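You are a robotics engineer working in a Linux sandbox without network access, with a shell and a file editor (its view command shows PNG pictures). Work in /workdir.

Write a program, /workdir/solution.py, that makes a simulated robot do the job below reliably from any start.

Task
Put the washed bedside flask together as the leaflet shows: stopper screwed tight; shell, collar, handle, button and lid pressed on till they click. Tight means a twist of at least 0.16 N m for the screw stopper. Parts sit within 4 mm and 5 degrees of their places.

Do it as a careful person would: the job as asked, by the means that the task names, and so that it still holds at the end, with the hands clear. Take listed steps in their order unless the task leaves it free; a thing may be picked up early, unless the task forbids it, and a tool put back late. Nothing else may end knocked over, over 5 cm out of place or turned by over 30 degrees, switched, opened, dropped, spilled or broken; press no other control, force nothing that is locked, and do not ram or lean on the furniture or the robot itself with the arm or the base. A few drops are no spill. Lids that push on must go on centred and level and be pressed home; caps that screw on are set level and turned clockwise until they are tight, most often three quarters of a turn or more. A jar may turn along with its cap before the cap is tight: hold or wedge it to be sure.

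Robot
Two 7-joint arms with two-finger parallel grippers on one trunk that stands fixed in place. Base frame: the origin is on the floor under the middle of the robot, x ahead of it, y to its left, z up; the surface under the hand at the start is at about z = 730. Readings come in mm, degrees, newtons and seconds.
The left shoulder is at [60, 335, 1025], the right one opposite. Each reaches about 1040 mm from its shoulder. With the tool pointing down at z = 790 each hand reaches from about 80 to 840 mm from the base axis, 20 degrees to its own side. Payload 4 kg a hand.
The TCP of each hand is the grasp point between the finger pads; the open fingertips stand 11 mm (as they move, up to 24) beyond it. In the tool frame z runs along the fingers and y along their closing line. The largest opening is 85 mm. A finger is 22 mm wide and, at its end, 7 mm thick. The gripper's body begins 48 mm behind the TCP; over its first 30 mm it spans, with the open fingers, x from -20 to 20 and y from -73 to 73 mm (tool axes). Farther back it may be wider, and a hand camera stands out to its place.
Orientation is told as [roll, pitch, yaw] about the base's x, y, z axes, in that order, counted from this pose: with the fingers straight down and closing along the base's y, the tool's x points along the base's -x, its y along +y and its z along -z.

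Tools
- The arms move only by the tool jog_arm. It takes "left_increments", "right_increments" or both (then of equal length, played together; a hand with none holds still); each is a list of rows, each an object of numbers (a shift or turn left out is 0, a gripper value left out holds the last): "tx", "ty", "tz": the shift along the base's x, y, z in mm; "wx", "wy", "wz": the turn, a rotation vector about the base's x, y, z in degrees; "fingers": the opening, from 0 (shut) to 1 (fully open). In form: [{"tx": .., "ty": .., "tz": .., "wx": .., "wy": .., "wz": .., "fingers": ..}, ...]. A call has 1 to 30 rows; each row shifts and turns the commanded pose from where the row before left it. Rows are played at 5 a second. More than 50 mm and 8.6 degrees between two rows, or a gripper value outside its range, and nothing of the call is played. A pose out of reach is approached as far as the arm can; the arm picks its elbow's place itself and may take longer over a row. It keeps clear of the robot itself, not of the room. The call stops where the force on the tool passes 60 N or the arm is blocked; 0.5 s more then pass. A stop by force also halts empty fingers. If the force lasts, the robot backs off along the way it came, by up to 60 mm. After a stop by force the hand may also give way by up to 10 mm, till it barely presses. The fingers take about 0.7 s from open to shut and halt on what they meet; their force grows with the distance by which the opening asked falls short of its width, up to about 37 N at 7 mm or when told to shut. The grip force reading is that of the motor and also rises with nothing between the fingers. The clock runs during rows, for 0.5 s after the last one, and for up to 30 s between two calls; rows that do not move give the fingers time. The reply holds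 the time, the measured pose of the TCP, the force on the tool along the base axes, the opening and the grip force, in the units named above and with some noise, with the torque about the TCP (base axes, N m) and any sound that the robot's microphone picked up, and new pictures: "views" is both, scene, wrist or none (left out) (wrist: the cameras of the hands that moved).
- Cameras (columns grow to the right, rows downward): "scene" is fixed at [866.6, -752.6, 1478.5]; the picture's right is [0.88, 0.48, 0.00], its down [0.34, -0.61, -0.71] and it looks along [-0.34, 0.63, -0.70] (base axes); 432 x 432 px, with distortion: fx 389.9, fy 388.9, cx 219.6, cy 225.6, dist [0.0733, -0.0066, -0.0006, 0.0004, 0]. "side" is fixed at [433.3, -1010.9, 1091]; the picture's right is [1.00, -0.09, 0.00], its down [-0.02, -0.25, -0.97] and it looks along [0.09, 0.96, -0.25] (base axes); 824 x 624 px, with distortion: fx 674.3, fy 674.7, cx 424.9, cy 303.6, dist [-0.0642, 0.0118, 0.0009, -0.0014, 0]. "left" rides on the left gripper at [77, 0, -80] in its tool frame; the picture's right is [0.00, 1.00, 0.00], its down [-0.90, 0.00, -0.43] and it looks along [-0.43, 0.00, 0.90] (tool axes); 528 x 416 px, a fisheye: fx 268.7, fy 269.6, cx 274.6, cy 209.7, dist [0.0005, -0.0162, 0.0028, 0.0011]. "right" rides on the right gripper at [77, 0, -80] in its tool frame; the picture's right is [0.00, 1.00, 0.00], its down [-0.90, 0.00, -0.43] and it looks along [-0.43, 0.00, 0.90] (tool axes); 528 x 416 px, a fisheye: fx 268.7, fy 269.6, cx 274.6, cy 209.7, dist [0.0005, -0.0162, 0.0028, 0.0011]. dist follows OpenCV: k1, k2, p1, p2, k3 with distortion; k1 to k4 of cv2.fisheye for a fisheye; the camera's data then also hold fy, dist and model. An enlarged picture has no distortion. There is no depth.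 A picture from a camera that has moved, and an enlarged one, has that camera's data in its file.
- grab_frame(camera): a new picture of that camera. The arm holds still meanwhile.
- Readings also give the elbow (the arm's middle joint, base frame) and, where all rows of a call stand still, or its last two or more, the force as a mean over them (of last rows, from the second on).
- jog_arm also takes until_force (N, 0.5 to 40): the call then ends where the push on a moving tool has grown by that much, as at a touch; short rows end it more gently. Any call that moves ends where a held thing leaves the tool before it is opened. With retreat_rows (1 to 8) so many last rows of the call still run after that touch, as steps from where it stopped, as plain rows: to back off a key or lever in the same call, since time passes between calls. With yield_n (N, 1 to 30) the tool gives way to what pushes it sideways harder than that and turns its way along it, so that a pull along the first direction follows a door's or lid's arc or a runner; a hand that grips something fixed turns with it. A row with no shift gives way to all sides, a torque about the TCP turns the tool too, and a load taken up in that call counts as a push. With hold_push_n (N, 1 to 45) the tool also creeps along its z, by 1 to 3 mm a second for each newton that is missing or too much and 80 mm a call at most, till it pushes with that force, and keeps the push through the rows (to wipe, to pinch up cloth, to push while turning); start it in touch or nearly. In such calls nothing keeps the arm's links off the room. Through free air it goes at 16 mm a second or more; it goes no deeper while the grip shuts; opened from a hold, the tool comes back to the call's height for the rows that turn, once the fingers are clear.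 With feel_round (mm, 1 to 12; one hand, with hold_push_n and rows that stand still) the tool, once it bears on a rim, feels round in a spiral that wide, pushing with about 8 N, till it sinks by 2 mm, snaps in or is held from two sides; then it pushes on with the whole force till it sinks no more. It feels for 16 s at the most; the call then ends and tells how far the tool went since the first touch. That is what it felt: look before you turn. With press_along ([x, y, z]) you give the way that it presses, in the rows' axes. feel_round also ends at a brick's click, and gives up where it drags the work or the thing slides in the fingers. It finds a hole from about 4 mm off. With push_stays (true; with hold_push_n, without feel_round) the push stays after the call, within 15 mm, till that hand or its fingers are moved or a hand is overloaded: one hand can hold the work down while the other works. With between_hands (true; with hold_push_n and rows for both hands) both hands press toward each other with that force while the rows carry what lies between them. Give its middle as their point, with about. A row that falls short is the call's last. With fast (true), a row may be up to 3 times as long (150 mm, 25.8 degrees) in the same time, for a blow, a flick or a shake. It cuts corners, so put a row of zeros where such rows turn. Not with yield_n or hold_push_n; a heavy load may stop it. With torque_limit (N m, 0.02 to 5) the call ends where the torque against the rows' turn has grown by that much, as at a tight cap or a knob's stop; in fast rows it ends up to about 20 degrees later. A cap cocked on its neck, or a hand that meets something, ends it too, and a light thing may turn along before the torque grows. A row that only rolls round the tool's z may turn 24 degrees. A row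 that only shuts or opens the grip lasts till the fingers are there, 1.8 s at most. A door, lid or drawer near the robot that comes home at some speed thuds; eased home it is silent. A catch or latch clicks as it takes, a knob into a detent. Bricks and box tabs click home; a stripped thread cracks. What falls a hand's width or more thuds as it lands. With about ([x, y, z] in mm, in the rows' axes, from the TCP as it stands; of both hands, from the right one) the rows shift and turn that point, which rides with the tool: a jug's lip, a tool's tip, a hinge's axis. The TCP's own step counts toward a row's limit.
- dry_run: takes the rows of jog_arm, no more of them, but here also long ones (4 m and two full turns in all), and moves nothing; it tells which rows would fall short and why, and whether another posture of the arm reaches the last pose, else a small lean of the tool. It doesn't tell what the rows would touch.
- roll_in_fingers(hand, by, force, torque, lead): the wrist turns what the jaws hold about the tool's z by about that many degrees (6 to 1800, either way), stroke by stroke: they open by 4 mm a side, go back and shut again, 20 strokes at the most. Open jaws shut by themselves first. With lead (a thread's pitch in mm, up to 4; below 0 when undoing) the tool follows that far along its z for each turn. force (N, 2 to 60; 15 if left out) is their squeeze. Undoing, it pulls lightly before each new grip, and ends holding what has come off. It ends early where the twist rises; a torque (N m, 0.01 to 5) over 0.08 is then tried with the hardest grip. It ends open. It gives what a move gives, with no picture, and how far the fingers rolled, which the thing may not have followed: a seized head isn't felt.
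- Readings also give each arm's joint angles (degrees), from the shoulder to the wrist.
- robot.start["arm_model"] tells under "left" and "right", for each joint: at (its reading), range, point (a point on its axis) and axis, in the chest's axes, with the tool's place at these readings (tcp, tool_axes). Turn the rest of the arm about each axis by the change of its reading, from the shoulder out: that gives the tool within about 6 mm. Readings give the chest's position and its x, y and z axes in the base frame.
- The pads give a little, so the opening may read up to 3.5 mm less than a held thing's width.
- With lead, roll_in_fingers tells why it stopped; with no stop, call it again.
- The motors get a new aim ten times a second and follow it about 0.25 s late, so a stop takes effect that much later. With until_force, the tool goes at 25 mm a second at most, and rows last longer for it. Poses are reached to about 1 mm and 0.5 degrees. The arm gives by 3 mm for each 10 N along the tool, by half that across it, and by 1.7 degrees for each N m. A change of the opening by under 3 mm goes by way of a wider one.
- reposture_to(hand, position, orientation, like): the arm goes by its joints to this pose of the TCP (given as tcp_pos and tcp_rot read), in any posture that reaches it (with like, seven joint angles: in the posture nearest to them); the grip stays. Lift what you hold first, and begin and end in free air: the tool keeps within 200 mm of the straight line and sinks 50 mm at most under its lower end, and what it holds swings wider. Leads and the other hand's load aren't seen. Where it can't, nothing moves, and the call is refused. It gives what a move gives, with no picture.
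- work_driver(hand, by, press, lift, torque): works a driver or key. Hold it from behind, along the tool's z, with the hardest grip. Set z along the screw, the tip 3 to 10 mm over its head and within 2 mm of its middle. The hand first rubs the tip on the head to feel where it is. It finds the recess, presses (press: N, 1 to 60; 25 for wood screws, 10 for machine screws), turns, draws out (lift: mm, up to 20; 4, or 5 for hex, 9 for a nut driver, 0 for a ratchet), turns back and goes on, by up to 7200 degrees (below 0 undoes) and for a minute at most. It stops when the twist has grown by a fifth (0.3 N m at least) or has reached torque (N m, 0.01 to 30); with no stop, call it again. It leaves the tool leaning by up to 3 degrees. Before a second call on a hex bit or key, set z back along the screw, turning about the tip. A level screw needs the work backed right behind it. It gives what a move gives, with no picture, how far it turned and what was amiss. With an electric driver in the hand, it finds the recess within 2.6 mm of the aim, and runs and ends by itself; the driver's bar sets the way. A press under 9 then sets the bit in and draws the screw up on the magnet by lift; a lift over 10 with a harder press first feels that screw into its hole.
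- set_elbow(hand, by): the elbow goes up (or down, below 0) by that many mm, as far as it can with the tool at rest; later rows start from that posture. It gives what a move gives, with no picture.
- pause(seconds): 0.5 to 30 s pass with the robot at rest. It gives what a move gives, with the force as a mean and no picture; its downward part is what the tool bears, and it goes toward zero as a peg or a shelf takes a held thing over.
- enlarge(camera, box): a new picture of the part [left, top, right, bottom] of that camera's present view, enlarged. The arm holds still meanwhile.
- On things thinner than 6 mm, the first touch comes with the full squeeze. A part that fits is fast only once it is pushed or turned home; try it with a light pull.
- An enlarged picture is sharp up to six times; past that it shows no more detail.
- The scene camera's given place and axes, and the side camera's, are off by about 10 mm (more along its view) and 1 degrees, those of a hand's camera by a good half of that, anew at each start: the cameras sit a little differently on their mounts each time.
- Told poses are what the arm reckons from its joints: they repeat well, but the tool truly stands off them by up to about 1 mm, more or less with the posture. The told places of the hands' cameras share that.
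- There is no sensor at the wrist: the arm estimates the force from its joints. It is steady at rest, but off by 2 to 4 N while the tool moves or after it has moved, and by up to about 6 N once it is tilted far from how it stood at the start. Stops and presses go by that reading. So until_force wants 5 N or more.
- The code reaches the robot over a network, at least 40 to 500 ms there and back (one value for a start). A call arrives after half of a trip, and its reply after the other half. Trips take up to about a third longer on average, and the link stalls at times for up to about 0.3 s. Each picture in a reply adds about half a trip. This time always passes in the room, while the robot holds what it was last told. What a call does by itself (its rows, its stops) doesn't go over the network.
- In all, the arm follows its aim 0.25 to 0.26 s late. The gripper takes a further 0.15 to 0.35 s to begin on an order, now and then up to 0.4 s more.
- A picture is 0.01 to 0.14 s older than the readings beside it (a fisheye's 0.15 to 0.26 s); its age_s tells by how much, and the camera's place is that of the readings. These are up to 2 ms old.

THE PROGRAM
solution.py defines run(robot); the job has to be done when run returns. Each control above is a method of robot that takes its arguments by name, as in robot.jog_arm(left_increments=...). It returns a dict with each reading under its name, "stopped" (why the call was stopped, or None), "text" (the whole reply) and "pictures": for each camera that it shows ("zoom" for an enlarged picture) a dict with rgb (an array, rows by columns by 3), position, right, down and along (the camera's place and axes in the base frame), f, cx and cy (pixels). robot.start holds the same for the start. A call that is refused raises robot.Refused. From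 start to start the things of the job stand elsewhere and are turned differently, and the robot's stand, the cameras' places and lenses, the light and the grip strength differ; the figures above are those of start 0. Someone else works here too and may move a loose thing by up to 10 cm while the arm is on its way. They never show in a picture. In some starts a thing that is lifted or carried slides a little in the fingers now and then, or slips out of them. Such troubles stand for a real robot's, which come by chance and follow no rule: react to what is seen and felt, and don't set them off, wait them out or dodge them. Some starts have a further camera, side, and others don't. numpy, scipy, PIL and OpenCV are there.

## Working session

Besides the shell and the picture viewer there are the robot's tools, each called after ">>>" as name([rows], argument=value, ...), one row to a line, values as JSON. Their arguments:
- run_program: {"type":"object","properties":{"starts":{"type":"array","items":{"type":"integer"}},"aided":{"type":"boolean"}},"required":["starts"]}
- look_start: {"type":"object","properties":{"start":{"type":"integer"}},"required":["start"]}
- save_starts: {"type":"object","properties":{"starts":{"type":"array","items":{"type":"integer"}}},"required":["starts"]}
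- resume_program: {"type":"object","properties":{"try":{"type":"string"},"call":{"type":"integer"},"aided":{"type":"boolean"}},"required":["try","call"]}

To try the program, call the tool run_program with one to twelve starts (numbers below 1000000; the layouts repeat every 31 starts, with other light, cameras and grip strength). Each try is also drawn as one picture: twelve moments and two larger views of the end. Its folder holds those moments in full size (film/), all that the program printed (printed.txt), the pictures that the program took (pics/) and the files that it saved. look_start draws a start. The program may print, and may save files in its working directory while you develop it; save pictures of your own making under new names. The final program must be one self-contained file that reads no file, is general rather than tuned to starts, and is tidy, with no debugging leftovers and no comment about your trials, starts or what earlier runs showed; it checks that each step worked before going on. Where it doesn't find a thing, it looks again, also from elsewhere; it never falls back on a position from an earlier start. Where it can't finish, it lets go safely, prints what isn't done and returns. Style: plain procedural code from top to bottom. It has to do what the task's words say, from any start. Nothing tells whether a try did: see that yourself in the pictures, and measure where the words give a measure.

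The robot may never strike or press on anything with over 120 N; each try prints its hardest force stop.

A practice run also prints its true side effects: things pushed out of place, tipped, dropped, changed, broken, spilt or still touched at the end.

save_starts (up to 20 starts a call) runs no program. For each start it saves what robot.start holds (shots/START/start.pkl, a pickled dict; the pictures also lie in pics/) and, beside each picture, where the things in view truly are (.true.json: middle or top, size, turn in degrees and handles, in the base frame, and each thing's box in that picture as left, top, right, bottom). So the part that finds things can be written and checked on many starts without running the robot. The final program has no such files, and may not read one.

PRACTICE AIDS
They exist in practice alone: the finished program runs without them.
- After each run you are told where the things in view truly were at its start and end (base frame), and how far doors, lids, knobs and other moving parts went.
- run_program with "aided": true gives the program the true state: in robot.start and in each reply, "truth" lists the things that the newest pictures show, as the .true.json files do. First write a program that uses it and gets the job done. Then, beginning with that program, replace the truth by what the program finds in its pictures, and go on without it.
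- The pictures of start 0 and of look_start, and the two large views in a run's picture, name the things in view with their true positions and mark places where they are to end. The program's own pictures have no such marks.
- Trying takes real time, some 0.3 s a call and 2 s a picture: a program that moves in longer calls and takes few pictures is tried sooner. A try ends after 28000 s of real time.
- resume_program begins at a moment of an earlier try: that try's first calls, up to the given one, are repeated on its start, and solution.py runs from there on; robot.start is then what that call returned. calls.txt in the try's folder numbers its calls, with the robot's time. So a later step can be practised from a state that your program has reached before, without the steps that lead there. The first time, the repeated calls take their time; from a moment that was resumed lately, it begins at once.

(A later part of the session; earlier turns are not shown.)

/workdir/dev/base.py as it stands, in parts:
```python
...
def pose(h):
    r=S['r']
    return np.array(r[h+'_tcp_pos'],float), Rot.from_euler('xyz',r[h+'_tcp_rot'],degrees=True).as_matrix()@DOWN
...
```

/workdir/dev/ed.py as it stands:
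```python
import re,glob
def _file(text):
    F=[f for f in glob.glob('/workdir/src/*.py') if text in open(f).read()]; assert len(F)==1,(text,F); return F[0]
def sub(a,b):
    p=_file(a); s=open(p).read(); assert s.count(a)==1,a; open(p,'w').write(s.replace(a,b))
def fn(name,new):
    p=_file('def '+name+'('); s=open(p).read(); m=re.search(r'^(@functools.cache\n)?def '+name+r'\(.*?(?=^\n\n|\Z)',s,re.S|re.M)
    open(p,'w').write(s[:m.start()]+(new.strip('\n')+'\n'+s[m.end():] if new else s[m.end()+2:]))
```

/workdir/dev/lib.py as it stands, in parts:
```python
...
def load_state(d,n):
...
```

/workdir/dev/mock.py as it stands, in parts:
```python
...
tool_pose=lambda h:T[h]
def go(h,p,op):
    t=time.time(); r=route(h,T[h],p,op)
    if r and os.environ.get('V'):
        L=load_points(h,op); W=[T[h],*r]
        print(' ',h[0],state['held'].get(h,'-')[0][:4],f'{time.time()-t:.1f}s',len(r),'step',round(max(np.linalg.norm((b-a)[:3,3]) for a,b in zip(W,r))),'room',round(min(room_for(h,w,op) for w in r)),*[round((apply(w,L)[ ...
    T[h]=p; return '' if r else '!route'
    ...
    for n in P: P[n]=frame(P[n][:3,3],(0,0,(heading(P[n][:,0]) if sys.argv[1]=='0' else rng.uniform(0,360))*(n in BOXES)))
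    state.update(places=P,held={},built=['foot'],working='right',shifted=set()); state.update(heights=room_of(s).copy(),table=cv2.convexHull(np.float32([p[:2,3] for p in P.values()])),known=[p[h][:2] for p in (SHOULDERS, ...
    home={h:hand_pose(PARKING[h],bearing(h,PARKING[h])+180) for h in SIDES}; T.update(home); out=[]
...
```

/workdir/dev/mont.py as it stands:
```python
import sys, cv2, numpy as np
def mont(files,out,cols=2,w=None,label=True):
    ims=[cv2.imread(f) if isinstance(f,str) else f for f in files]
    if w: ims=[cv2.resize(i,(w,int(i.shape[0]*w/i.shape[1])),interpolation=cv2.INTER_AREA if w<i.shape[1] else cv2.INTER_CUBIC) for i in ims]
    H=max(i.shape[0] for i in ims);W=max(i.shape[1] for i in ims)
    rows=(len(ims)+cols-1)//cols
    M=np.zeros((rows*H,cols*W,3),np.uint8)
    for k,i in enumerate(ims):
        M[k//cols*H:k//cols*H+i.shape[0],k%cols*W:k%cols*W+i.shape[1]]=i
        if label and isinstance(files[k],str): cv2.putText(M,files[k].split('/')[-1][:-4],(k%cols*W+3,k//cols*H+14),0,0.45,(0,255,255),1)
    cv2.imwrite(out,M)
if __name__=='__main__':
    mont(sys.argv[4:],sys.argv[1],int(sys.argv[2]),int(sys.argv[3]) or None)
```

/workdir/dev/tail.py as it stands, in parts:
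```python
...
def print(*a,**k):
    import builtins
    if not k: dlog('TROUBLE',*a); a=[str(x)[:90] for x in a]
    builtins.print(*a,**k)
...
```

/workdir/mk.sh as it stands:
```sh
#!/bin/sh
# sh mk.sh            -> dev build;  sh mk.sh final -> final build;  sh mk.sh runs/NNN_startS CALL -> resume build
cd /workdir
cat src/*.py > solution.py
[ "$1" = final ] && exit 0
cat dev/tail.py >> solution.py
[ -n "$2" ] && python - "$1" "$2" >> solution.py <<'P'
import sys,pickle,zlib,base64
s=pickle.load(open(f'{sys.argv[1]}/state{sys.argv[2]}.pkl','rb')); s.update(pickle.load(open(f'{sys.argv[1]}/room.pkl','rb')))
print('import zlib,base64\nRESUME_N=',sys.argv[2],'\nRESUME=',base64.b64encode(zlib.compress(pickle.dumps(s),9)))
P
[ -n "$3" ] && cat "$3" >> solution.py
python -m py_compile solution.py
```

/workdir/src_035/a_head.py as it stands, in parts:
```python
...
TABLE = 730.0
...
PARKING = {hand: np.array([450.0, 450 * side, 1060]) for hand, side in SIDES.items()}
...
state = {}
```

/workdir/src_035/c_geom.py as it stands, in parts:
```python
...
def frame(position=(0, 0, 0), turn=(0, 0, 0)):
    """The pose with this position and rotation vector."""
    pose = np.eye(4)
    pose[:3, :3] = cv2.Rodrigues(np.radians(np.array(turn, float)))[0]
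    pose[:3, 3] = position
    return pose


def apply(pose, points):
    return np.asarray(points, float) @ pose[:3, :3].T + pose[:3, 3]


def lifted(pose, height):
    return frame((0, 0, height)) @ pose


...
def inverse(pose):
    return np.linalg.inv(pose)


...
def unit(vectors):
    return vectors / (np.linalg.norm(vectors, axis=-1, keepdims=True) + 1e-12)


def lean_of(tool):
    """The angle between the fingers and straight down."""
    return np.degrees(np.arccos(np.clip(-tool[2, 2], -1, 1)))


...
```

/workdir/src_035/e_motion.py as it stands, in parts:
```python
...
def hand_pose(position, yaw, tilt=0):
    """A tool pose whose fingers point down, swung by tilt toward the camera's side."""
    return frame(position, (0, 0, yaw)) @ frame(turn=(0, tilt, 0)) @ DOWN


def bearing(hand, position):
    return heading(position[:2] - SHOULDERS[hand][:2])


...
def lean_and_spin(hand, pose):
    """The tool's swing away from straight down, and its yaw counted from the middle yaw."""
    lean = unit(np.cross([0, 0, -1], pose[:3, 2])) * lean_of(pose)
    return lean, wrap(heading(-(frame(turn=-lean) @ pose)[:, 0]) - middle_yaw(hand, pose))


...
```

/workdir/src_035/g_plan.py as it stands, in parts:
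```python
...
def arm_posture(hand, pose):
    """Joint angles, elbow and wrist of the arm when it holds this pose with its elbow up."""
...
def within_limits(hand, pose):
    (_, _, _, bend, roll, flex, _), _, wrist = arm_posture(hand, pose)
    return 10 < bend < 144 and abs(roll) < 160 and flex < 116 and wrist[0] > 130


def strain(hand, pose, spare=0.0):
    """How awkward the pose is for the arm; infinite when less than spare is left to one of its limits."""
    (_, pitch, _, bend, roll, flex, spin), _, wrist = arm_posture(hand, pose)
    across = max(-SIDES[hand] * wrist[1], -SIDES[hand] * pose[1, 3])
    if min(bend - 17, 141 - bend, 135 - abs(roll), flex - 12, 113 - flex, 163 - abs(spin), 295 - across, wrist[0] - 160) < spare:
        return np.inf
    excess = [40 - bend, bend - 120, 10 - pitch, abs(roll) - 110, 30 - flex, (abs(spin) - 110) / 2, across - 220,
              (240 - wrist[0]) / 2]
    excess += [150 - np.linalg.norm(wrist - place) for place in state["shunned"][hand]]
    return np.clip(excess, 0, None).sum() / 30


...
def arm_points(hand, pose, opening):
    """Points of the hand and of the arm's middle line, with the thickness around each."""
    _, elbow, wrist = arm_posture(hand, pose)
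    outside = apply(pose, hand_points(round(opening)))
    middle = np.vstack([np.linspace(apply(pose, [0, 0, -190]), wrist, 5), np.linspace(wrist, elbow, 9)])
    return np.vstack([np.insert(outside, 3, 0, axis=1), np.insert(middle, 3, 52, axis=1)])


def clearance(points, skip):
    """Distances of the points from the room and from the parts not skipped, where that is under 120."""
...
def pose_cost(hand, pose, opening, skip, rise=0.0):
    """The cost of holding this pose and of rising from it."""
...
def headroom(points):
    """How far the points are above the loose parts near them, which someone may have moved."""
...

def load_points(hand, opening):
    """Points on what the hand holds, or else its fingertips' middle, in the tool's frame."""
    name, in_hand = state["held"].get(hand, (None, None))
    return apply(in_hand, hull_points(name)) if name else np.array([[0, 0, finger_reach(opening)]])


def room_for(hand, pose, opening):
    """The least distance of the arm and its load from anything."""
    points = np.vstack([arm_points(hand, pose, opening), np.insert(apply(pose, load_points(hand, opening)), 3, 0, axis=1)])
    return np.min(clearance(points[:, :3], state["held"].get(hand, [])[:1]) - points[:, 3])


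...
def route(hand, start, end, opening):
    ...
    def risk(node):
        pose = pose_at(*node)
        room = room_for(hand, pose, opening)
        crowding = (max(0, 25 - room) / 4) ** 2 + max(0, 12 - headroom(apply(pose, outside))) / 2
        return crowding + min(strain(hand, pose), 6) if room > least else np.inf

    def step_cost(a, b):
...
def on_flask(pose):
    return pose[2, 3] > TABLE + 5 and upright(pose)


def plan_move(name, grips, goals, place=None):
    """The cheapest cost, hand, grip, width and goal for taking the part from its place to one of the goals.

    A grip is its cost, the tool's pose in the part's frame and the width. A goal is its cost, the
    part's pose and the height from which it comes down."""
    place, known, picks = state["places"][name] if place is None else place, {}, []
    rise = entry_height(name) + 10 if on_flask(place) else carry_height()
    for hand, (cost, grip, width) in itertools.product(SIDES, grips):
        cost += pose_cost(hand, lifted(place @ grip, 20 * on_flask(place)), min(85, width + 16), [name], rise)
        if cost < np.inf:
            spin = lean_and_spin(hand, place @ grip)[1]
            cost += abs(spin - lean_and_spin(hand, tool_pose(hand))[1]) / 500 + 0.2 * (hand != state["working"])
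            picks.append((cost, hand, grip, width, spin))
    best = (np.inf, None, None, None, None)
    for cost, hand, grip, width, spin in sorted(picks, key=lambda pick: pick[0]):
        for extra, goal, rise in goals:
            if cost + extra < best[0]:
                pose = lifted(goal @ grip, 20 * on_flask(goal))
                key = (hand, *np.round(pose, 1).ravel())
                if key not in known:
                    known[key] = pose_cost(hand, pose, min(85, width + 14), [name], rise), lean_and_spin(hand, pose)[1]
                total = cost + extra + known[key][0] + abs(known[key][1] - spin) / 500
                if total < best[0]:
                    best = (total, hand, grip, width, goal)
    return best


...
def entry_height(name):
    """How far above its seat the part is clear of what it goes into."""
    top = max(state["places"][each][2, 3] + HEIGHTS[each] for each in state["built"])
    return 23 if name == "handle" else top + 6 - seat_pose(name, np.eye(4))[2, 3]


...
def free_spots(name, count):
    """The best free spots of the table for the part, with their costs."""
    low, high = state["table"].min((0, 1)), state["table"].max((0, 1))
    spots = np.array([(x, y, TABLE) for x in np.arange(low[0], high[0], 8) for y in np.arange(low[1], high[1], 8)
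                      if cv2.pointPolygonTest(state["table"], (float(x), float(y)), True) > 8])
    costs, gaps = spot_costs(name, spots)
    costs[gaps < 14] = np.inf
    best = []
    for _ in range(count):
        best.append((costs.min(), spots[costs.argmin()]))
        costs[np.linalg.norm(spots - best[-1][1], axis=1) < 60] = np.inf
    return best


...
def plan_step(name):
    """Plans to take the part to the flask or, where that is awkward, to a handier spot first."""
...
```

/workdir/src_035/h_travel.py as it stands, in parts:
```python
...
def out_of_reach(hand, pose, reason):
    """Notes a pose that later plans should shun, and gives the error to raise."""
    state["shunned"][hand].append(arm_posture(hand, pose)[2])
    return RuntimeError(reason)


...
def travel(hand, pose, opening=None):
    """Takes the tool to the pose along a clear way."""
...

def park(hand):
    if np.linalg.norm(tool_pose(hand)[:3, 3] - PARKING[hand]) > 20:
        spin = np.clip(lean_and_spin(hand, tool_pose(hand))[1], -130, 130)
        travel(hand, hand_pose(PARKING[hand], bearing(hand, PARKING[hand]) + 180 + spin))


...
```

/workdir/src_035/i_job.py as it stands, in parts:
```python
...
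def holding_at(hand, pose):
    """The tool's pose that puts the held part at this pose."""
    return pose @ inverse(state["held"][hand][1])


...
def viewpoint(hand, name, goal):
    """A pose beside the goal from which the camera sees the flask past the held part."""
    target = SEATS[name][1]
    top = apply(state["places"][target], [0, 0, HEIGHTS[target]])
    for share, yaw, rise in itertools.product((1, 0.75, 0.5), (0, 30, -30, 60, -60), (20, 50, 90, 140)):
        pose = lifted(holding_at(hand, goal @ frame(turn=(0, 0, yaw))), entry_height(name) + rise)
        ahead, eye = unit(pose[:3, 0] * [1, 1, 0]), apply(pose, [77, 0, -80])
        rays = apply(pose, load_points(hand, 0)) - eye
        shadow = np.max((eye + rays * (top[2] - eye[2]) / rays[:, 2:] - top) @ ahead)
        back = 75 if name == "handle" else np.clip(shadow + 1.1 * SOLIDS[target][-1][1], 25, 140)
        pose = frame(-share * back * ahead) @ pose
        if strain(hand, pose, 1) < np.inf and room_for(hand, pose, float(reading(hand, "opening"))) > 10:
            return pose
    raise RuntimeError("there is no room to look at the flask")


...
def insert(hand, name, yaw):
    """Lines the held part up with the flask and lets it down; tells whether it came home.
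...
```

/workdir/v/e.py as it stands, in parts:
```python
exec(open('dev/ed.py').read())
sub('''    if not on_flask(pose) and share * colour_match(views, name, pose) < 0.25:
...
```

```bash
cd /workdir && export OPENBLAS_NUM_THREADS=1 && cat src/d_vision.py | sed -n 1,75p; grep -n "def " src/d_vision.py src/f_survey.py; python - <<'E'
import cv2,glob,numpy as np
F=sorted(glob.glob('runs/035_start96/film/*'))
print(F)
E
```

```text
# ---------------------------------------------------------------- pictures

def camera_pose(view):
    return view["told"] @ state["mount"][view["hand"]]


def project(view, points, camera=None):
    """Pixels of base-frame points."""
    local = apply(inverse(camera_pose(view) if camera is None else camera), points)
    lens = view["lens"]
    if lens.get("model") == "fisheye":
        off_axis = np.hypot(local[..., 0], local[..., 1]) + 1e-9
        angle = np.arctan2(off_axis, local[..., 2])
        scale = angle * np.polyval([*lens["dist"][::-1], 1], np.minimum(angle, 1.3) ** 2) / off_axis
    else:
        scale = 1 / np.maximum(local[..., 2], 1.0)
    return np.stack([lens["cx"] + lens["f"] * scale * local[..., 0],
                     lens["cy"] + lens.get("fy", lens["f"]) * scale * local[..., 1]], -1) - 0.5


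def sample(image, pixels):
    """Values of the image at a list or a grid of pixels; zero outside."""
    if not pixels.size:
        return np.zeros(pixels.shape[:-1] + image.shape[2:])
    grid = np.ascontiguousarray(pixels if pixels.ndim == 3 else pixels[None], np.float32)
    values = cv2.remap(image, grid, None, cv2.INTER_LINEAR)
    return values if pixels.ndim == 3 else values[0]


def finger_reach(opening):
    """How far the fingertips stand beyond the TCP."""
    return np.sqrt(57.15 ** 2 - (opening / 2 - 5.5) ** 2) - 32.6


def finger_links(opening):
    """Points on the outside of each link of the two fingers, in the tool's frame."""
    tip, half, share = finger_reach(opening), opening / 2, opening / 85
    inner, outer = (half + 7.5, tip - 44.5), (half + 25.5, tip - 51)
    knuckle = (55.5 + 7 * np.sqrt(abs(share)), -63.5 - 24 * share)
    links = [((half + 3.7, tip - 3.7), (half + 3.7, tip - 36), 11, 3.7), ((half + 7, tip - 11), inner, 11, 6),
             (inner, outer, 13.5, 6), (outer, knuckle, 13.5, 6), (inner, (13, -77), 19.5, 6),
             (knuckle, (30, -84), 13.5, 6), ((0, -79), (22, -79), 22, 20)]
    pieces = []
    for (start, end, wide, thick), side in itertools.product(links, (-1, 1)):
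        corners = box_corners([-1, -1, -1, 1, 1, 1]) * [wide, thick, thick]
        centres = np.linspace([0, *start], [0, *end], 4) * [1, side, 1]
        pieces.append((centres[:, None] + corners).reshape(-1, 3))
    return pieces


def make_view(hand, picture, tool, opening):
    """A picture with its camera and a mask of the pixels that the hand leaves free."""
    told = frame(picture["position"], turn_of(np.column_stack([picture[k] for k in ("right", "down", "along")])))
    rgb = np.asarray(picture["rgb"], np.float32)
    free = np.zeros(rgb.shape[:2], np.float32)
    view = {"hand": hand, "told": told, "tool": tool, "opening": opening, "lens": picture,
            "log": np.log(rgb + 20), "free": free, "fields": {}}
    free[4:-4, 4:-4] = 1
    if picture.get("model") == "fisheye":
        rows, columns = np.indices(free.shape)
        free[np.hypot(columns - picture["cx"], rows - picture["cy"]) > picture["f"]] = 0
    for points in finger_links(opening):
        pixels = np.clip(project(view, apply(tool, points)), -9000, 9000).astype(np.int32)
        cv2.fillConvexPoly(free, cv2.convexHull(pixels), 0)
    return view


def edge_field(image, blur, free):
    """Edge directions at twice their angle, near length 1 on an edge and near 0 on plain ground."""
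    smooth = cv2.GaussianBlur(image, (0, 0), blur)
    gx, gy = cv2.Sobel(smooth, -1, 1, 0), cv2.Sobel(smooth, -1, 0, 1)
    ones = np.ones((1, 3), np.float32)
    a, b = cv2.transform(gx * gx - gy * gy, ones), cv2.transform(2 * gx * gy, ones)
    size = cv2.magnitude(a, b)
src/d_vision.py:4:def camera_pose(view):
src/d_vision.py:8:def project(view, points, camera=None):
src/d_vision.py:22:def sample(image, pixels):
src/d_vision.py:31:def finger_reach(opening):
src/d_vision.py:36:def finger_links(opening):
src/d_vision.py:52:def make_view(hand, picture, tool, opening):
src/d_vision.py:69:def edge_field(image, blur, free):
src/d_vision.py:81:def view_field(view, blur):
src/d_vision.py:88:def pixels_per_mm(view, point):
src/d_vision.py:92:def seen_edges(view, name, pose, others=(), masked=True):
src/d_vision.py:107:def doubled(normals):
src/d_vision.py:111:def find_edges(view, pixels, normals, reach):
src/d_vision.py:128:def level_grid(reach, step):
src/d_vision.py:133:def edge_match(view, name, pose, shifts, step, others=(), most=150):
src/d_vision.py:149:def slide_search(views, name, pose, shifts, step, others=()):
src/d_vision.py:156:def moved(pose, twist, centre):
src/d_vision.py:161:def turned(name, pose, turn):
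src/d_vision.py:166:def solve_robustly(jacobian, offsets, weights, spread, prior):
src/d_vision.py:175:def refine(views, name, pose, freedoms, centre=None, others=(), reaches=(1.5, 1.0, 0.6, 0.4, 0.4)):
src/f_survey.py:4:def table_match(view, name, rest):
src/f_survey.py:19:def likely_places(views, name, rest, slack=0, count=4):
src/f_survey.py:29:def adjust_mounts(sightings, places, reach, search=0):
src/f_survey.py:69:def table_freedoms(name, pose):
src/f_survey.py:73:def unmasked(view):
src/f_survey.py:77:def centre_on_fingers(views):
src/f_survey.py:86:def table_colour(views):
src/f_survey.py:92:def colour_match(views, name, pose):
src/f_survey.py:102:def unoccupied(name, pose, places):
src/f_survey.py:106:def table_fits(views, name, poses, slack=0, count=10, near=None):
src/f_survey.py:126:def find_parts(views):
src/f_survey.py:143:def agreed_edges(views):
src/f_survey.py:164:def find_obstacles(views, places):
src/f_survey.py:185:def map_room():
['runs/035_start96/film/00_0s.png', 'runs/035_start96/film/01_26s.png', 'runs/035_start96/film/02_83s.png', 'runs/035_start96/film/03_123s.png', 'runs/035_start96/film/04_174s.png', 'runs/035_start96/film/05_230s.png', 'runs/035_start96/film/06_286s.png', 'runs/035_start96/film/07_361s.png', 'runs/035_start96/film/08_455s.png', 'runs/035_start96/film/09_594s.png', 'runs/035_start96/film/10_752s.png', 'runs/035_start96/film/11_906s.png']
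```

```bash
cd /workdir && grep -H "not where it was" -A12 runs/035_start96/dev.txt | grep "TROUBLE\|INSPECT" | cut -c1-160; grep "PLAN button" runs/035_start96/dev.txt | cut -c1-100; python - <<'E'
import cv2,glob,numpy as np
F=sorted(glob.glob('runs/035_start96/film/*'))
ims=[cv2.imread(F[i]) for i in (0,4,6,8,9,10)]
print(ims[0].shape)
ims=[cv2.resize(i[100:330,40:270],(460,460),interpolation=cv2.INTER_CUBIC) for i in ims]
cv2.imwrite('v/a.png',np.vstack([np.hstack(ims[:3]),np.hstack(ims[3:])]))
E
```

```text
runs/035_start96/dev.txt:[290 628s] TROUBLE button: it is not where it was
runs/035_start96/dev.txt-[298 647s] INSPECT button 0.04 [493.6 209.3 741. ] axis [0. 0. 1.] [0.13, 0.14, 0.16, 0.17, 0.18, 0.14, 0.13, 0.18, 0.13, 0.12] 
[288 624s] PLAN button 0.0 right tilt 0.0 goal [384.3  56.  962.3] 0.0
[311 682s] PLAN button 14.4 right tilt 45.0 goal [510.1  62.8 740.8] -150.0
[334 742s] PLAN button 6.7 right tilt 75.0 goal [505.6  68.7 732.1] 105.0
[356 796s] PLAN button 0.2 left tilt 0.0 goal [384.3  56.  962.3] -15.0
(400, 640, 3)
```

View /workdir/v/a.png

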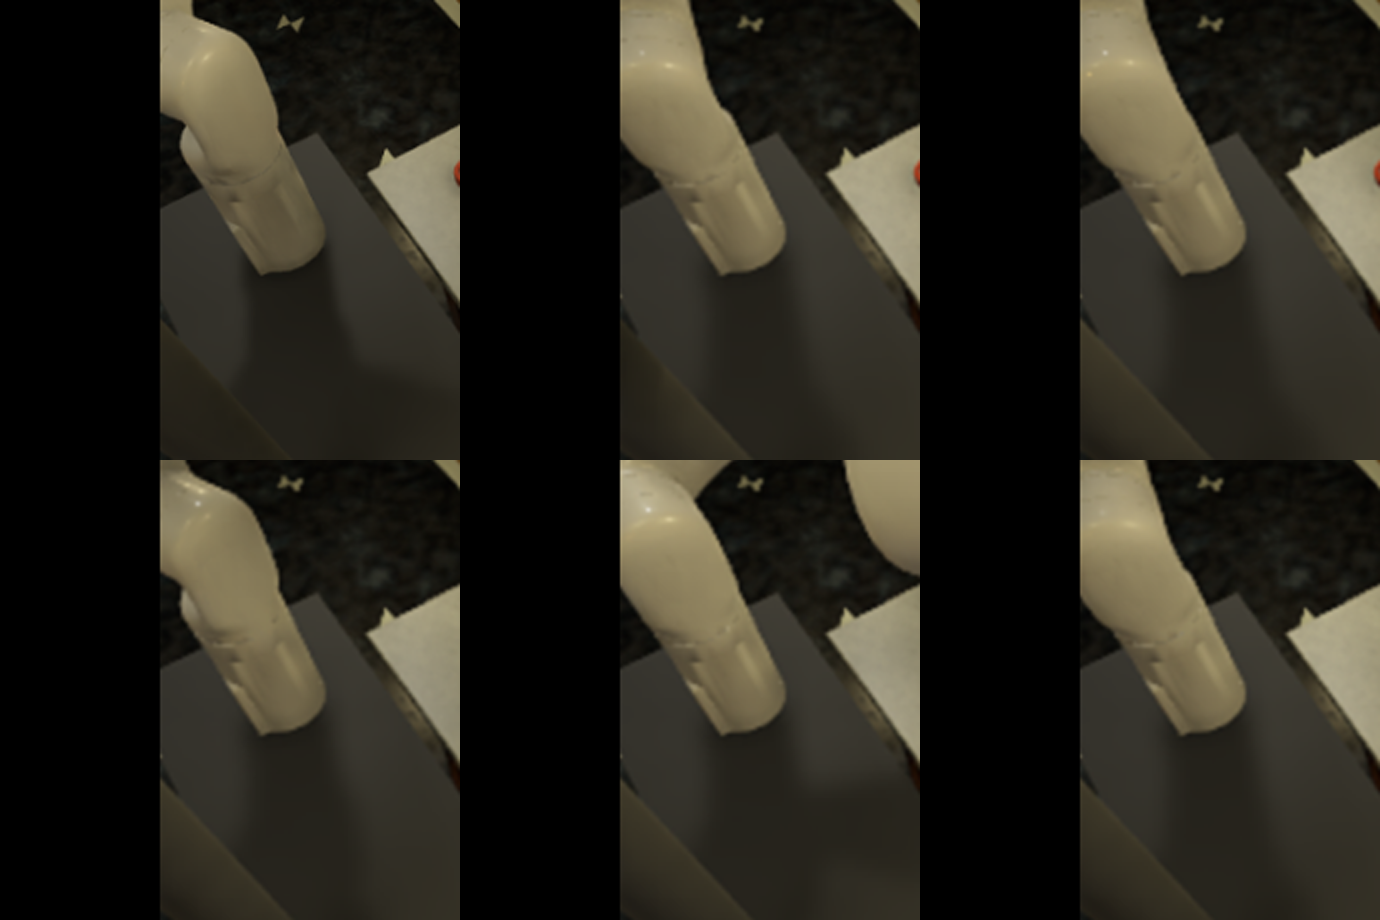

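```bash
cd /workdir && grep "INSPECT" runs/035_start96/dev.txt | cut -c1-100; python - <<'E'
import cv2,glob,numpy as np
F=sorted(glob.glob('runs/035_start96/film/*'))
ims=[cv2.imread(F[i]) for i in (0,3,4,5,6,9)]
ims=[cv2.resize(i[110:330,230:450],(400,400),interpolation=cv2.INTER_CUBIC) for i in ims]
cv2.imwrite('v/a.png',np.vstack([np.hstack(ims[:3]),np.hstack(ims[3:])]))
E
```

```text
[58 139s] INSPECT shell 0.14 [388.3  49.1 817. ] axis [0. 0. 1.] [0.14] 
[72 184s] INSPECT shell 0.81 [382.9 228.2 765.8] axis [0.4 0.9 0. ] [0.1, 0.82, 0.81, 0.81, 0.81] 
[95 243s] INSPECT shell 0.70 [505.8  70.8 805. ] axis [0. 0. 1.] [0.7, 0.12, 0.11, 0.11, 0.12] 
[298 647s] INSPECT button 0.04 [493.6 209.3 741. ] axis [0. 0. 1.] [0.13, 0.14, 0.16, 0.17, 0.18, 0.
[311 682s] INSPECT button 0.90 [595.1 117.3 741. ] axis [ 0.  0. -1.] [0.45, 0.4, 0.36, 0.4, 0.35, 0
[334 742s] INSPECT button 0.60 [504.1  72.3 741.9] axis [-0.5  0.9 -0. ] [0.4, 0.56, 0.41, 0.6, 0.37
[356 796s] INSPECT button 0.77 [505.4  68.2 741. ] axis [0. 0. 1.] [0.77, 0.35, 0.31, 0.35, 0.35, 0.
```

View /workdir/v/a.png

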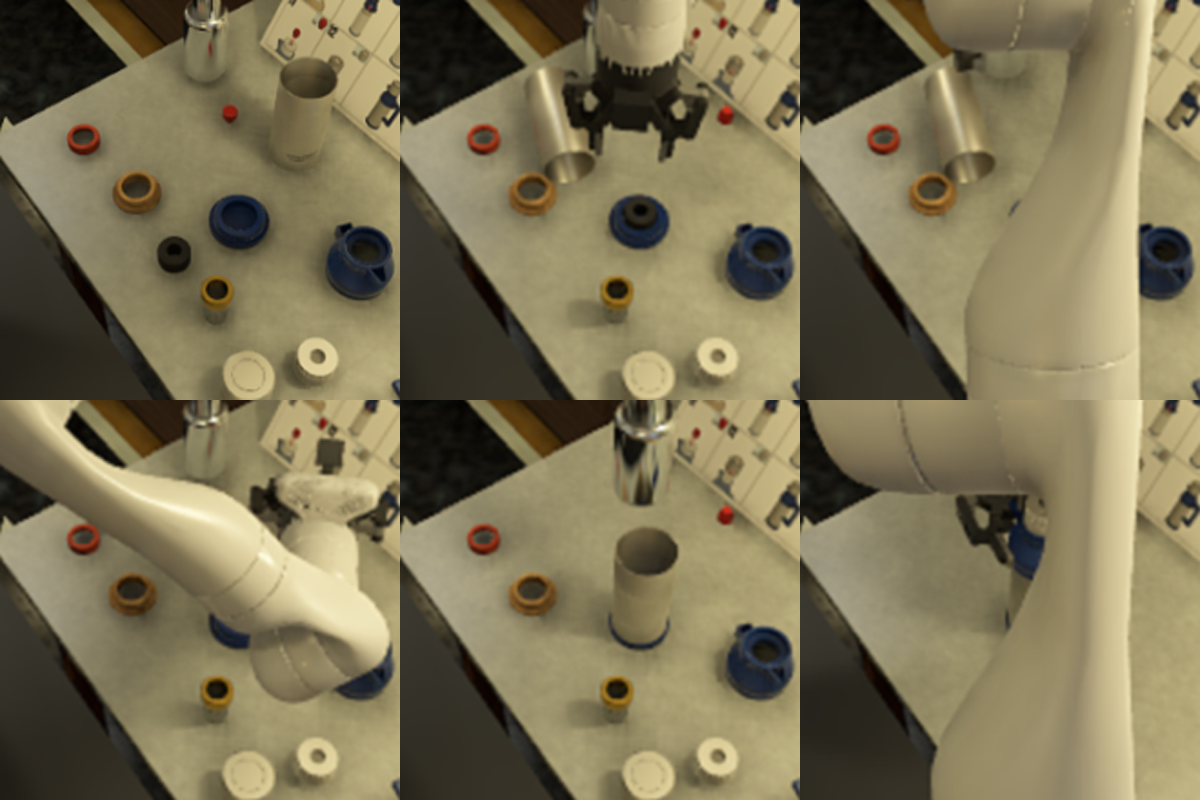

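```bash
cd /workdir && export OPENBLAS_NUM_THREADS=1 && cat > /tmp/e2.py <<'E'
exec(open('dev/ed.py').read())
sub('''    (_, _, _, bend, roll, flex, _), _, wrist = arm_posture(hand, pose)
    return 10 < bend < 144 and''','''    (_, pitch, _, bend, roll, flex, _), _, wrist = arm_posture(hand, pose)
    return pitch > -8 and 10 < bend < 144 and''')
sub('''    if min(bend - 17, 141 - bend, 135 - abs(roll), flex - 12, 113 - flex, 163 - abs(spin), 295 - across, wrist[0] - 160) < spare:
''','''    if spare > min(pitch + 2, bend - 17, 141 - bend, 135 - abs(roll), flex - 12, 113 - flex, 163 - abs(spin),
                   295 - across, wrist[0] - 160):
''')
sub('''        crowding = (max(0, 25 - room) / 4) ** 2 + max(0, 12 - headroom(apply(pose, outside))) / 2
        return crowding + min(strain(hand, pose), 6) if room > least else np.inf
''','''        crowding = (max(0, 25 - room) / 4) ** 2 + np.clip(6 - headroom(apply(pose, outside)) / 2, 0, CAP if burden else 100)
        brink = EDGE * burden * np.clip(30 - cv2.pointPolygonTest(state["table"], pose[:2, 3].tolist(), True), 0, 90) if burden else 0
        return crowding + brink + min(strain(hand, pose), 6) if room > least else np.inf
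''')
E
python /tmp/e2.py && sed -e 's/^T={}/T={}; CAP,EDGE=100,0; EXP={}/' -e 's/^    t=time.time(); r=route(h,T\[h\],p,op)/    global CAP,EDGE\n    if h in state["held"]:\n        L=load_points(h,op); n=state["held"][h][0]\n        for CAP,EDGE in ((100,0),(0,.1),(5,.1),(2,.1)):\n            r=route(h,T[h],p,op) or [p]; H=[apply(w,L)[:,2].min()-730 for w in r]\n            open("v\/exp.txt","a").write(f"{s} {n} {CAP} {len(r)} {np.mean(H):.0f} {max(H):.0f} {min(cv2.pointPolygonTest(state[chr(116)+chr(97)+chr(98)+chr(108)+chr(101)],w[:2,3].tolist(),True) for w in r):.0f} {min(room_for(h,w,op) for w in r[1:] or r):.0f}\\n")\n    t=time.time(); r=route(h,T[h],p,op)/' -e "s/shifted=set())/shifted=set(),shunned={h:[] for h in SIDES})/" dev/mock.py > dev/mock2.py && rm -f v/exp.txt && (timeout 570 python dev/mock2.py 1 20 0 2 4 6 8 10 12 14 > v/m1.txt 2>&1 & timeout 570 python dev/mock2.py 0 20 1 3 5 7 9 11 13 15 > v/m2.txt 2>&1; wait); cat v/m1.txt v/m2.txt
```

```text
20 221s stay3.8/4.9 col:l0,6.1 [r95,1.4] han>T:r20,1.5 [r105,1.5] lid:r30,3.3 [r105,1.5]
0 129s stay1.5/0.0 foo>T:r0,0.0 col:r0,3.3 [r95,0.0] han>T:r10,1.6 [r105,0.0] [r105,0.0]
2 169s stay3.2/0.5 foo>T:l0,0.5 col:r20,3.5 [r95,0.0] str:r40,2.1 [r125,0.1] [r125,0.1]
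20 199s stay3.8/4.9 col:l0,5.9 [r95,1.4] han:l40,2.4!view [r115,1.6] lid:r30,3.3 [r115,1.6]
1 131s stay0.2/0.0 [r115,0.1] [r105,0.0] [r105,0.0]
3 117s stay0.3/0.1 sea:r0,2.5 [l-105,0.0] [r125,0.1] [r125,0.1]
```

```bash
cd /workdir && cat > dev/q61.py <<'E'
import numpy as np,collections
R=[l.split() for l in open('v/exp.txt')]
caps=list(dict.fromkeys(r[2] for r in R))
for n in dict.fromkeys(r[1] for r in R):
    print(f'{n:9}',*[f"| cap {c:>3}: "+' '.join(f'{v:4.0f}' for v in np.mean([list(map(float,r[3:])) for r in R if r[1]==n and r[2]==c],0)) for c in caps])
E
python dev/q61.py
```

```text
cushion   | cap 100:   19  101  140   -1   22 | cap   0:   13   53   81   -1   22 | cap   5:   18   95  134   -1   22 | cap   2:   15   59   81   -1   21
shell     | cap 100:   15   86  131  -10   28 | cap   0:    9   45   62  -10   27 | cap   5:   12   62   87  -10   27 | cap   2:   10   48   65  -10   26
liner     | cap 100:   14  116  212  -19   25 | cap   0:   14   99  212  -17   24 | cap   5:   14  118  212  -17   24 | cap   2:   14  117  212  -17   24
spacer    | cap 100:   14  140  237    6   24 | cap   0:   15  132  237   14   23 | cap   5:   15  144  237   16   24 | cap   2:   14  142  237   16   24
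seal      | cap 100:   14  129  237  -18   24 | cap   0:   14  127  237   -7   23 | cap   5:   14  133  237   -7   24 | cap   2:   14  133  237   -7   24
collar    | cap 100:   21  121  237   -9   25 | cap   0:   18  116  237   -0   24 | cap   5:   19  121  237   -0   25 | cap   2:   19  120  237   -0   24
handle    | cap 100:   19   71  124  -29   30 | cap   0:   18   50  115  -24   26 | cap   5:   20   73  128  -24   29 | cap   2:   19   69  124  -24   30
strainer  | cap 100:   20  108  262  -28   25 | cap   0:   19  118  262   -9   25 | cap   5:   19  126  262   -9   25 | cap   2:   19  126  262   -9   25
stopper   | cap 100:   17  124  262   -8   25 | cap   0:   16  131  262    5   24 | cap   5:   17  134  262    5   23 | cap   2:   16  134  262    5   23
button    | cap 100:   18  139  287  -17   24 | cap   0:   17  145  287   -3   24 | cap   5:   17  147  287   -3   24 | cap   2:   17  147  287   -3   24
lid       | cap 100:   24  116  287  -16   24 | cap   0:   24  118  287  -13   24 | cap   5:   24  119  287  -13   24 | cap   2:   24  119  287  -13   24
foot      | cap 100:   20  104  174   22   39 | cap   0:    9   24   50   22   30 | cap   5:   12   33   50   22   28 | cap   2:   10   32   50   22   29
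```

```bash
cd /workdir && export OPENBLAS_NUM_THREADS=1 && cat > /tmp/e3.py <<'E'
exec(open('dev/ed.py').read())
sub('''0, CAP if burden else 100)
        brink = EDGE * burden * np.clip(30 - cv2.pointPolygonTest(state["table"], pose[:2, 3].tolist(), True), 0, 90) if burden else 0
''','''0, 2.5 if burden else 100)
        brink = np.clip(10 - inland(pose[:3, 3]), 0, 80) / 20 if burden else 0
''')
sub('''def load_points(hand, opening):''','''def inland(point):
    """How far the point lies inside the stretch of table that the parts stood on."""
    return cv2.pointPolygonTest(state["table"], (float(point[0]), float(point[1])), True)


def load_points(hand, opening):''')
sub('''    spots = np.array([(x, y, TABLE) for x in np.arange(low[0], high[0], 8) for y in np.arange(low[1], high[1], 8)
                      if cv2.pointPolygonTest(state["table"], (float(x), float(y)), True) > 8])
''','''    spots = np.array([(x, y, TABLE) for x in np.arange(low[0], high[0], 8) for y in np.arange(low[1], high[1], 8)
                      if inland((x, y)) > 8])
''')
sub('''def plan_move(name, grips, goals, place=None):''','''def goal_cost(hand, name, goal, grip, width, rise):
    """The cost of putting the part at the goal, and of standing back from the flask to look at it."""
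    pose = lifted(goal @ grip, 20 * on_flask(goal))
    cost = pose_cost(hand, pose, min(85, width + 14), [name], rise)
    if cost < np.inf and on_flask(goal):
        cost += min(strain(hand, frame(pose[:3, 0] * [-60, -60, 0]) @ lifted(pose, rise - 20), 1), 9) / 3
    return cost


def plan_move(name, grips, goals, place=None):''')
sub('''                pose = lifted(goal @ grip, 20 * on_flask(goal))
                key = (hand, *np.round(pose, 1).ravel())
                if key not in known:
                    known[key] = pose_cost(hand, pose, min(85, width + 14), [name], rise), lean_and_spin(hand, pose)[1]
''','''                key = (hand, *np.round(goal @ grip, 1).ravel())
                if key not in known:
                    known[key] = goal_cost(hand, name, goal, grip, width, rise), lean_and_spin(hand, goal @ grip)[1]
''')
sub('''    raise RuntimeError("there is no room to look at the flask")''','''    raise out_of_reach(hand, holding_at(hand, goal), "there is no room to look at the flask")''')
E
python /tmp/e3.py && sed -i "s/shifted=set())/shifted=set(),shunned={h:[] for h in SIDES})/" dev/mock.py; grep -c shunned dev/mock.py dev/lib.py; (timeout 575 python dev/mock.py 0 20 0 2 4 6 8 10 12 14 16 18 22 24 26 28 30 > v/m1.txt 2>&1 & timeout 575 python dev/mock.py 0 1 3 5 7 9 11 13 15 17 19 21 23 25 27 29 > v/m2.txt 2>&1; wait); cat v/m1.txt v/m2.txt
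```

```text
dev/mock.py:1
dev/lib.py:1
20 52s stay3.8/4.9 col:l0,6.1 [r95,1.4] han:l40,2.6!view [r115,1.6] lid:r30,3.3 [r115,1.6]
0 38s stay1.5/0.0 foo>T:r0,0.0 [r85,0.0] [l-95,0.0] [l-95,0.0]
2 55s stay3.2/0.5 foo>T:l0,0.5 col:r20,3.9 [r95,0.0] han>T:r40,2.8 str:l40,2.0 [r90,0.0] [r90,0.0]
4 56s stay3.0/0.0 foo>T:r0,0.0 col:r30,4.8 [l-80,0.0] han:l-10,3.5 [r90,0.0] [r90,0.0]
6 63s stay2.0/0.8 foo>T:r0,0.8 col:r10,4.0 [r95,0.0] han>T:r50,3.4 [r75,0.0] [r75,0.2]
8 63s stay4.6/0.5 foo>T:r0,0.5 col:r30,2.9 [r100,0.0] [r110,0.1] [r110,0.1]
10 39s stay0.0/0.0 col:r20,3.7 [r85,0.0] han>T:r40,2.7 [l-105,0.0] [l-105,0.0]
12 38s stay0.4/0.2 col:r20,4.0 [r85,0.0] han>T:r60,3.6 [r105,0.0] [r105,0.0]
14 29s stay1.0/0.4 [l-85,0.1] [l-100,0.1] [l-100,0.1]
16 40s stay2.6/1.3 foo>T:r0,1.3 col:r30,5.4 [l-85,0.0] sto:l40,1.8 [l-90,0.0] but:l40,2.7 lid:r40,4.1 [l-90,0.0]
18 51s stay1.0/0.8 [l-90,0.0] sto:l40,1.9 [l-85,0.0] but>T:r-20,3.1 [l-85,0.0]
22 51s stay1.1/0.6 col:r40,4.5 [r90,0.0] [r110,0.4] [r110,0.4]
1 44s stay0.2/0.0 [r115,0.1] [r105,0.0] [r105,0.0]
3 34s stay0.3/0.1 sea:r0,2.5 [l-105,0.0] [r125,0.1] [r125,0.1]
5 50s stay1.9/0.2 foo>T:l0,0.2 lin:l40,1.6 [l-95,0.0] [l-75,0.0] [l-75,0.0]
7 50s stay1.8/0.4 foo>T:l0,0.4 col:r0,3.3 [l-100,0.0] [l-95,0.1] [l-95,0.1]
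9 52s stay0.0/0.0 [l-90,0.0] [r100,0.1] [r100,0.1]
11 69s stay1.3/0.2 foo>T:r0,0.2 sea:r20,3.7 [l-90,0.0] [l-85,0.0] [l-85,0.0]
13 33s stay0.2/0.0 col:r0,3.2 [r95,0.0] han:r-10,3.3 [r105,0.0] [r105,0.0]
15 43s stay1.5/1.2 col:r10,3.8 [l-105,0.0] han>T:l20,1.6 [l-110,0.1] [l-110,0.1]
17 34s stay5.6/1.5 foo>T:r10,1.5 col:r40,3.5 [l-110,0.1] [l-85,0.0] [l-85,0.0]
19 39s stay0.0/0.0 [r90,0.0] [l-105,0.0] [l-105,0.0]
21 42s stay0.2/0.0 col:r30,4.6 [r75,0.0] han:r0,3.1 [l-100,0.1] [l-100,0.1]
23 40s stay0.3/0.1 col:r30,3.0 [l-95,0.0] [r110,0.1] [r110,0.4]
```

```bash
cd /workdir && export OPENBLAS_NUM_THREADS=1 && ls runs/035_start113/state* && cat > dev/q62.py <<'E'
exec(open('/workdir/dev/lib.py').read())
load_state('035_start113',151)
c,h,grip,w,goal=plan_step('handle'); print(c,h,lean_of(goal@grip))
state['held'][h]=('handle',inverse(grip))
for share,yaw in itertools.product((1,.5,.25),(0,30,-30)):
    out=[]
    for rise in (20,50,90,140):
        pose = lifted(holding_at(h, goal @ frame(turn=(0, 0, yaw))), entry_height('handle') + rise)
        pose=frame(-share*75*unit(pose[:3,0]*[1,1,0]))@pose
        P=np.vstack([arm_points(h,pose,18),np.insert(apply(pose,load_points(h,18)),3,0,axis=1)]); g=clearance(P[:,:3],['handle'])-P[:,3]
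        J,_,wr=arm_posture(h,pose)
        out.append(f'{strain(h,pose,1):.1f} p{J[1]:.0f} x{wr[0]:.0f} room {g.min():.0f}@{P[g.argmin(),:3].round().astype(int)}')
    print(share,yaw,*out,sep=' | ')
E
python dev/q62.py
```

```text
runs/035_start113/state112.pkl
runs/035_start113/state130.pkl
runs/035_start113/state151.pkl
runs/035_start113/state170.pkl
runs/035_start113/state174.pkl
runs/035_start113/state178.pkl
runs/035_start113/state198.pkl
runs/035_start113/state216.pkl
runs/035_start113/state26.pkl
runs/035_start113/state267.pkl
runs/035_start113/state285.pkl
runs/035_start113/state301.pkl
runs/035_start113/state318.pkl
runs/035_start113/state44.pkl
runs/035_start113/state62.pkl
runs/035_start113/state80.pkl
runs/035_start113/state96.pkl
2.670470949061217 left 40.000000000000014
1 | 0 | 0.8 p7 x237 room -28@[ 237  523 1206] | 0.7 p3 x237 room -28@[ 237  523 1236] | 0.6 p-1 x237 room -28@[ 237  523 1276] | inf p-5 x237 room -28@[ 237  523 1326]
1 | 30 | inf p-14 x162 room 53@[402 323 848] | inf p-19 x162 room 53@[402 323 878] | inf p-24 x162 room 53@[402 323 918] | inf p-27 x162 room 77@[402 323 968]
1 | -30 | 0.4 p24 x369 room -56@[ 369  602 1206] | 0.3 p21 x369 room -56@[ 369  602 1236] | 0.3 p18 x369 room -56@[ 369  602 1276] | 0.2 p15 x369 room -56@[ 369  602 1326]
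0.5 | 0 | 0.7 p7 x264 room 6@[ 264  497 1206] | 0.6 p3 x264 room 6@[ 264  497 1236] | 0.5 p-1 x264 room 6@[ 264  497 1276] | inf p-4 x264 room 6@[ 264  497 1326]
0.5 | 30 | inf p-9 x198 room 15@[438 314 848] | inf p-14 x198 room 15@[438 314 878] | inf p-18 x198 room 17@[438 314 918] | inf p-22 x198 room 48@[438 314 968]
0.5 | -30 | 0.4 p22 x379 room -26@[ 379  566 1206] | 0.3 p19 x379 room -26@[ 379  566 1236] | 0.2 p16 x379 room -26@[ 379  566 1276] | 0.1 p14 x379 room -26@[ 379  566 1326]
0.25 | 0 | 0.6 p8 x277 room 0@[452 308 848] | 0.5 p4 x277 room 0@[452 308 878] | 0.4 p-0 x277 room 6@[452 308 918] | inf p-4 x277 room 23@[ 277  484 1326]
0.25 | 30 | inf p-6 x217 room 0@[456 310 848] | inf p-11 x217 room 0@[456 310 878] | inf p-15 x217 room 6@[456 310 918] | inf p-19 x217 room 34@[456 310 968]
0.25 | -30 | 0.3 p22 x384 room -8@[ 384  548 1206] | 0.3 p19 x384 room -8@[ 384  548 1236] | 0.2 p16 x384 room -8@[ 384  548 1276] | 0.1 p13 x384 room -8@[ 384  548 1326]
```

```bash
cd /workdir && export OPENBLAS_NUM_THREADS=1 && cat > /tmp/e4.py <<'E'
exec(open('dev/ed.py').read())
sub('''        cost += min(strain(hand, frame(pose[:3, 0] * [-60, -60, 0]) @ lifted(pose, rise - 20), 1), 9) / 3
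''','''        back = frame(-60 * unit(pose[:3, 0] * [1, 1, 0])) @ lifted(pose, rise - 20)
        cost += 3 * (strain(hand, back, 1) == np.inf or room_for(hand, back, width) < 10)
''')
sub('''(0, 30, -30, 60, -60), (20, 50, 90, 140))''','''(0, 15, -15, 30, -30, 60, -60), (20, 50, 90, 140))''')
fn('park','''def park(hand):
    if np.linalg.norm(tool_pose(hand)[:3, 3] - PARKING[hand]) > 20:
        spin = np.clip(lean_and_spin(hand, tool_pose(hand))[1], -130, 130)
        travel(hand, hand_pose(PARKING[hand], bearing(hand, PARKING[hand]) + 180 + spin))
''')
E
python /tmp/e4.py; (timeout 575 python dev/mock.py 0 20 24 26 28 30 25 27 29 > v/m1.txt 2>&1 & timeout 575 python dev/mock.py 2 20 2 4 16 17 18 11 21 > v/m2.txt 2>&1; wait); cat v/m1.txt v/m2.txt
```

```text
20 81s stay3.8/4.9 col:l0,6.2 [r95,1.4] han>T:r20,1.6 [r100,1.5] lid:r30,3.3 [r100,1.5]
24 52s stay2.1/1.3 foo>T:r0,1.3 col:l0,4.5 [l-110,0.0] han>T:r-10,2.4 sto:r-10,4.9 [l-120,0.3] but:r40,3.1 [l-120,0.3]
26 58s stay1.3/0.5 foo>T:r0,0.5 col:r30,4.1 [l-95,0.0] han>T:r20,1.7 [l-90,0.0] [l-90,0.0]
28 52s stay0.7/0.3 col:r20,4.0 [l-90,0.0] han>T:r30,2.7 [l-110,0.1] [l-110,0.1]
30 54s stay1.6/0.0 foo>T:r0,0.0 col:l40,3.3 [l-95,0.0] [l-110,0.1] [l-110,0.1]
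25 58s stay36.3/0.2 foo>T:r0,0.2 [l-100,0.0] [r125,0.1] [r125,0.1]
27 62s stay0.3/0.0 col:r50,3.6 [r100,0.0] [l-100,0.0] [l-100,0.0]
29 48s stay0.6/0.0 [l-105,0.0] [r125,0.1] [r125,0.1]
20 82s stay3.8/4.5 col:l0,6.1 [r95,1.4] han>T:r20,1.6 [r100,1.5] lid:r30,3.3 [r100,1.5]
2 55s stay3.2/0.5 foo>T:l0,0.5 col:r20,3.8 [r95,0.0] han>T:r30,2.4 str:l40,2.0 [r90,0.0] [r90,0.0]
4 38s stay3.0/0.0 foo>T:r0,0.0 col:l50,4.4 [l-90,0.0] [l-110,0.1] [l-110,0.1]
16 49s stay2.6/1.3 foo>T:r0,1.3 col:r30,5.6 [l-85,0.0] sto:l40,1.8 [l-90,0.0] but:l40,2.7 lid:r40,4.1 [l-90,0.0]
17 48s stay5.6/1.5 foo>T:r10,1.5 col:r40,3.1 [l-110,0.1] [l-105,0.0] [l-105,0.0]
18 51s stay1.0/0.8 [l-90,0.0] sto:l40,1.9 [l-85,0.0] but>T:r-20,3.1 [l-85,0.0]
11 61s stay1.3/0.2 foo>T:r0,0.2 sea:r20,3.7 [r90,0.0] [r90,0.0] [r90,0.1]
21 43s stay0.2/0.0 col:r30,3.4 [r85,0.0] [l-105,0.0] [l-105,0.0]
```

```bash
cd /workdir && sh mk.sh
```

```text
(no output)
```

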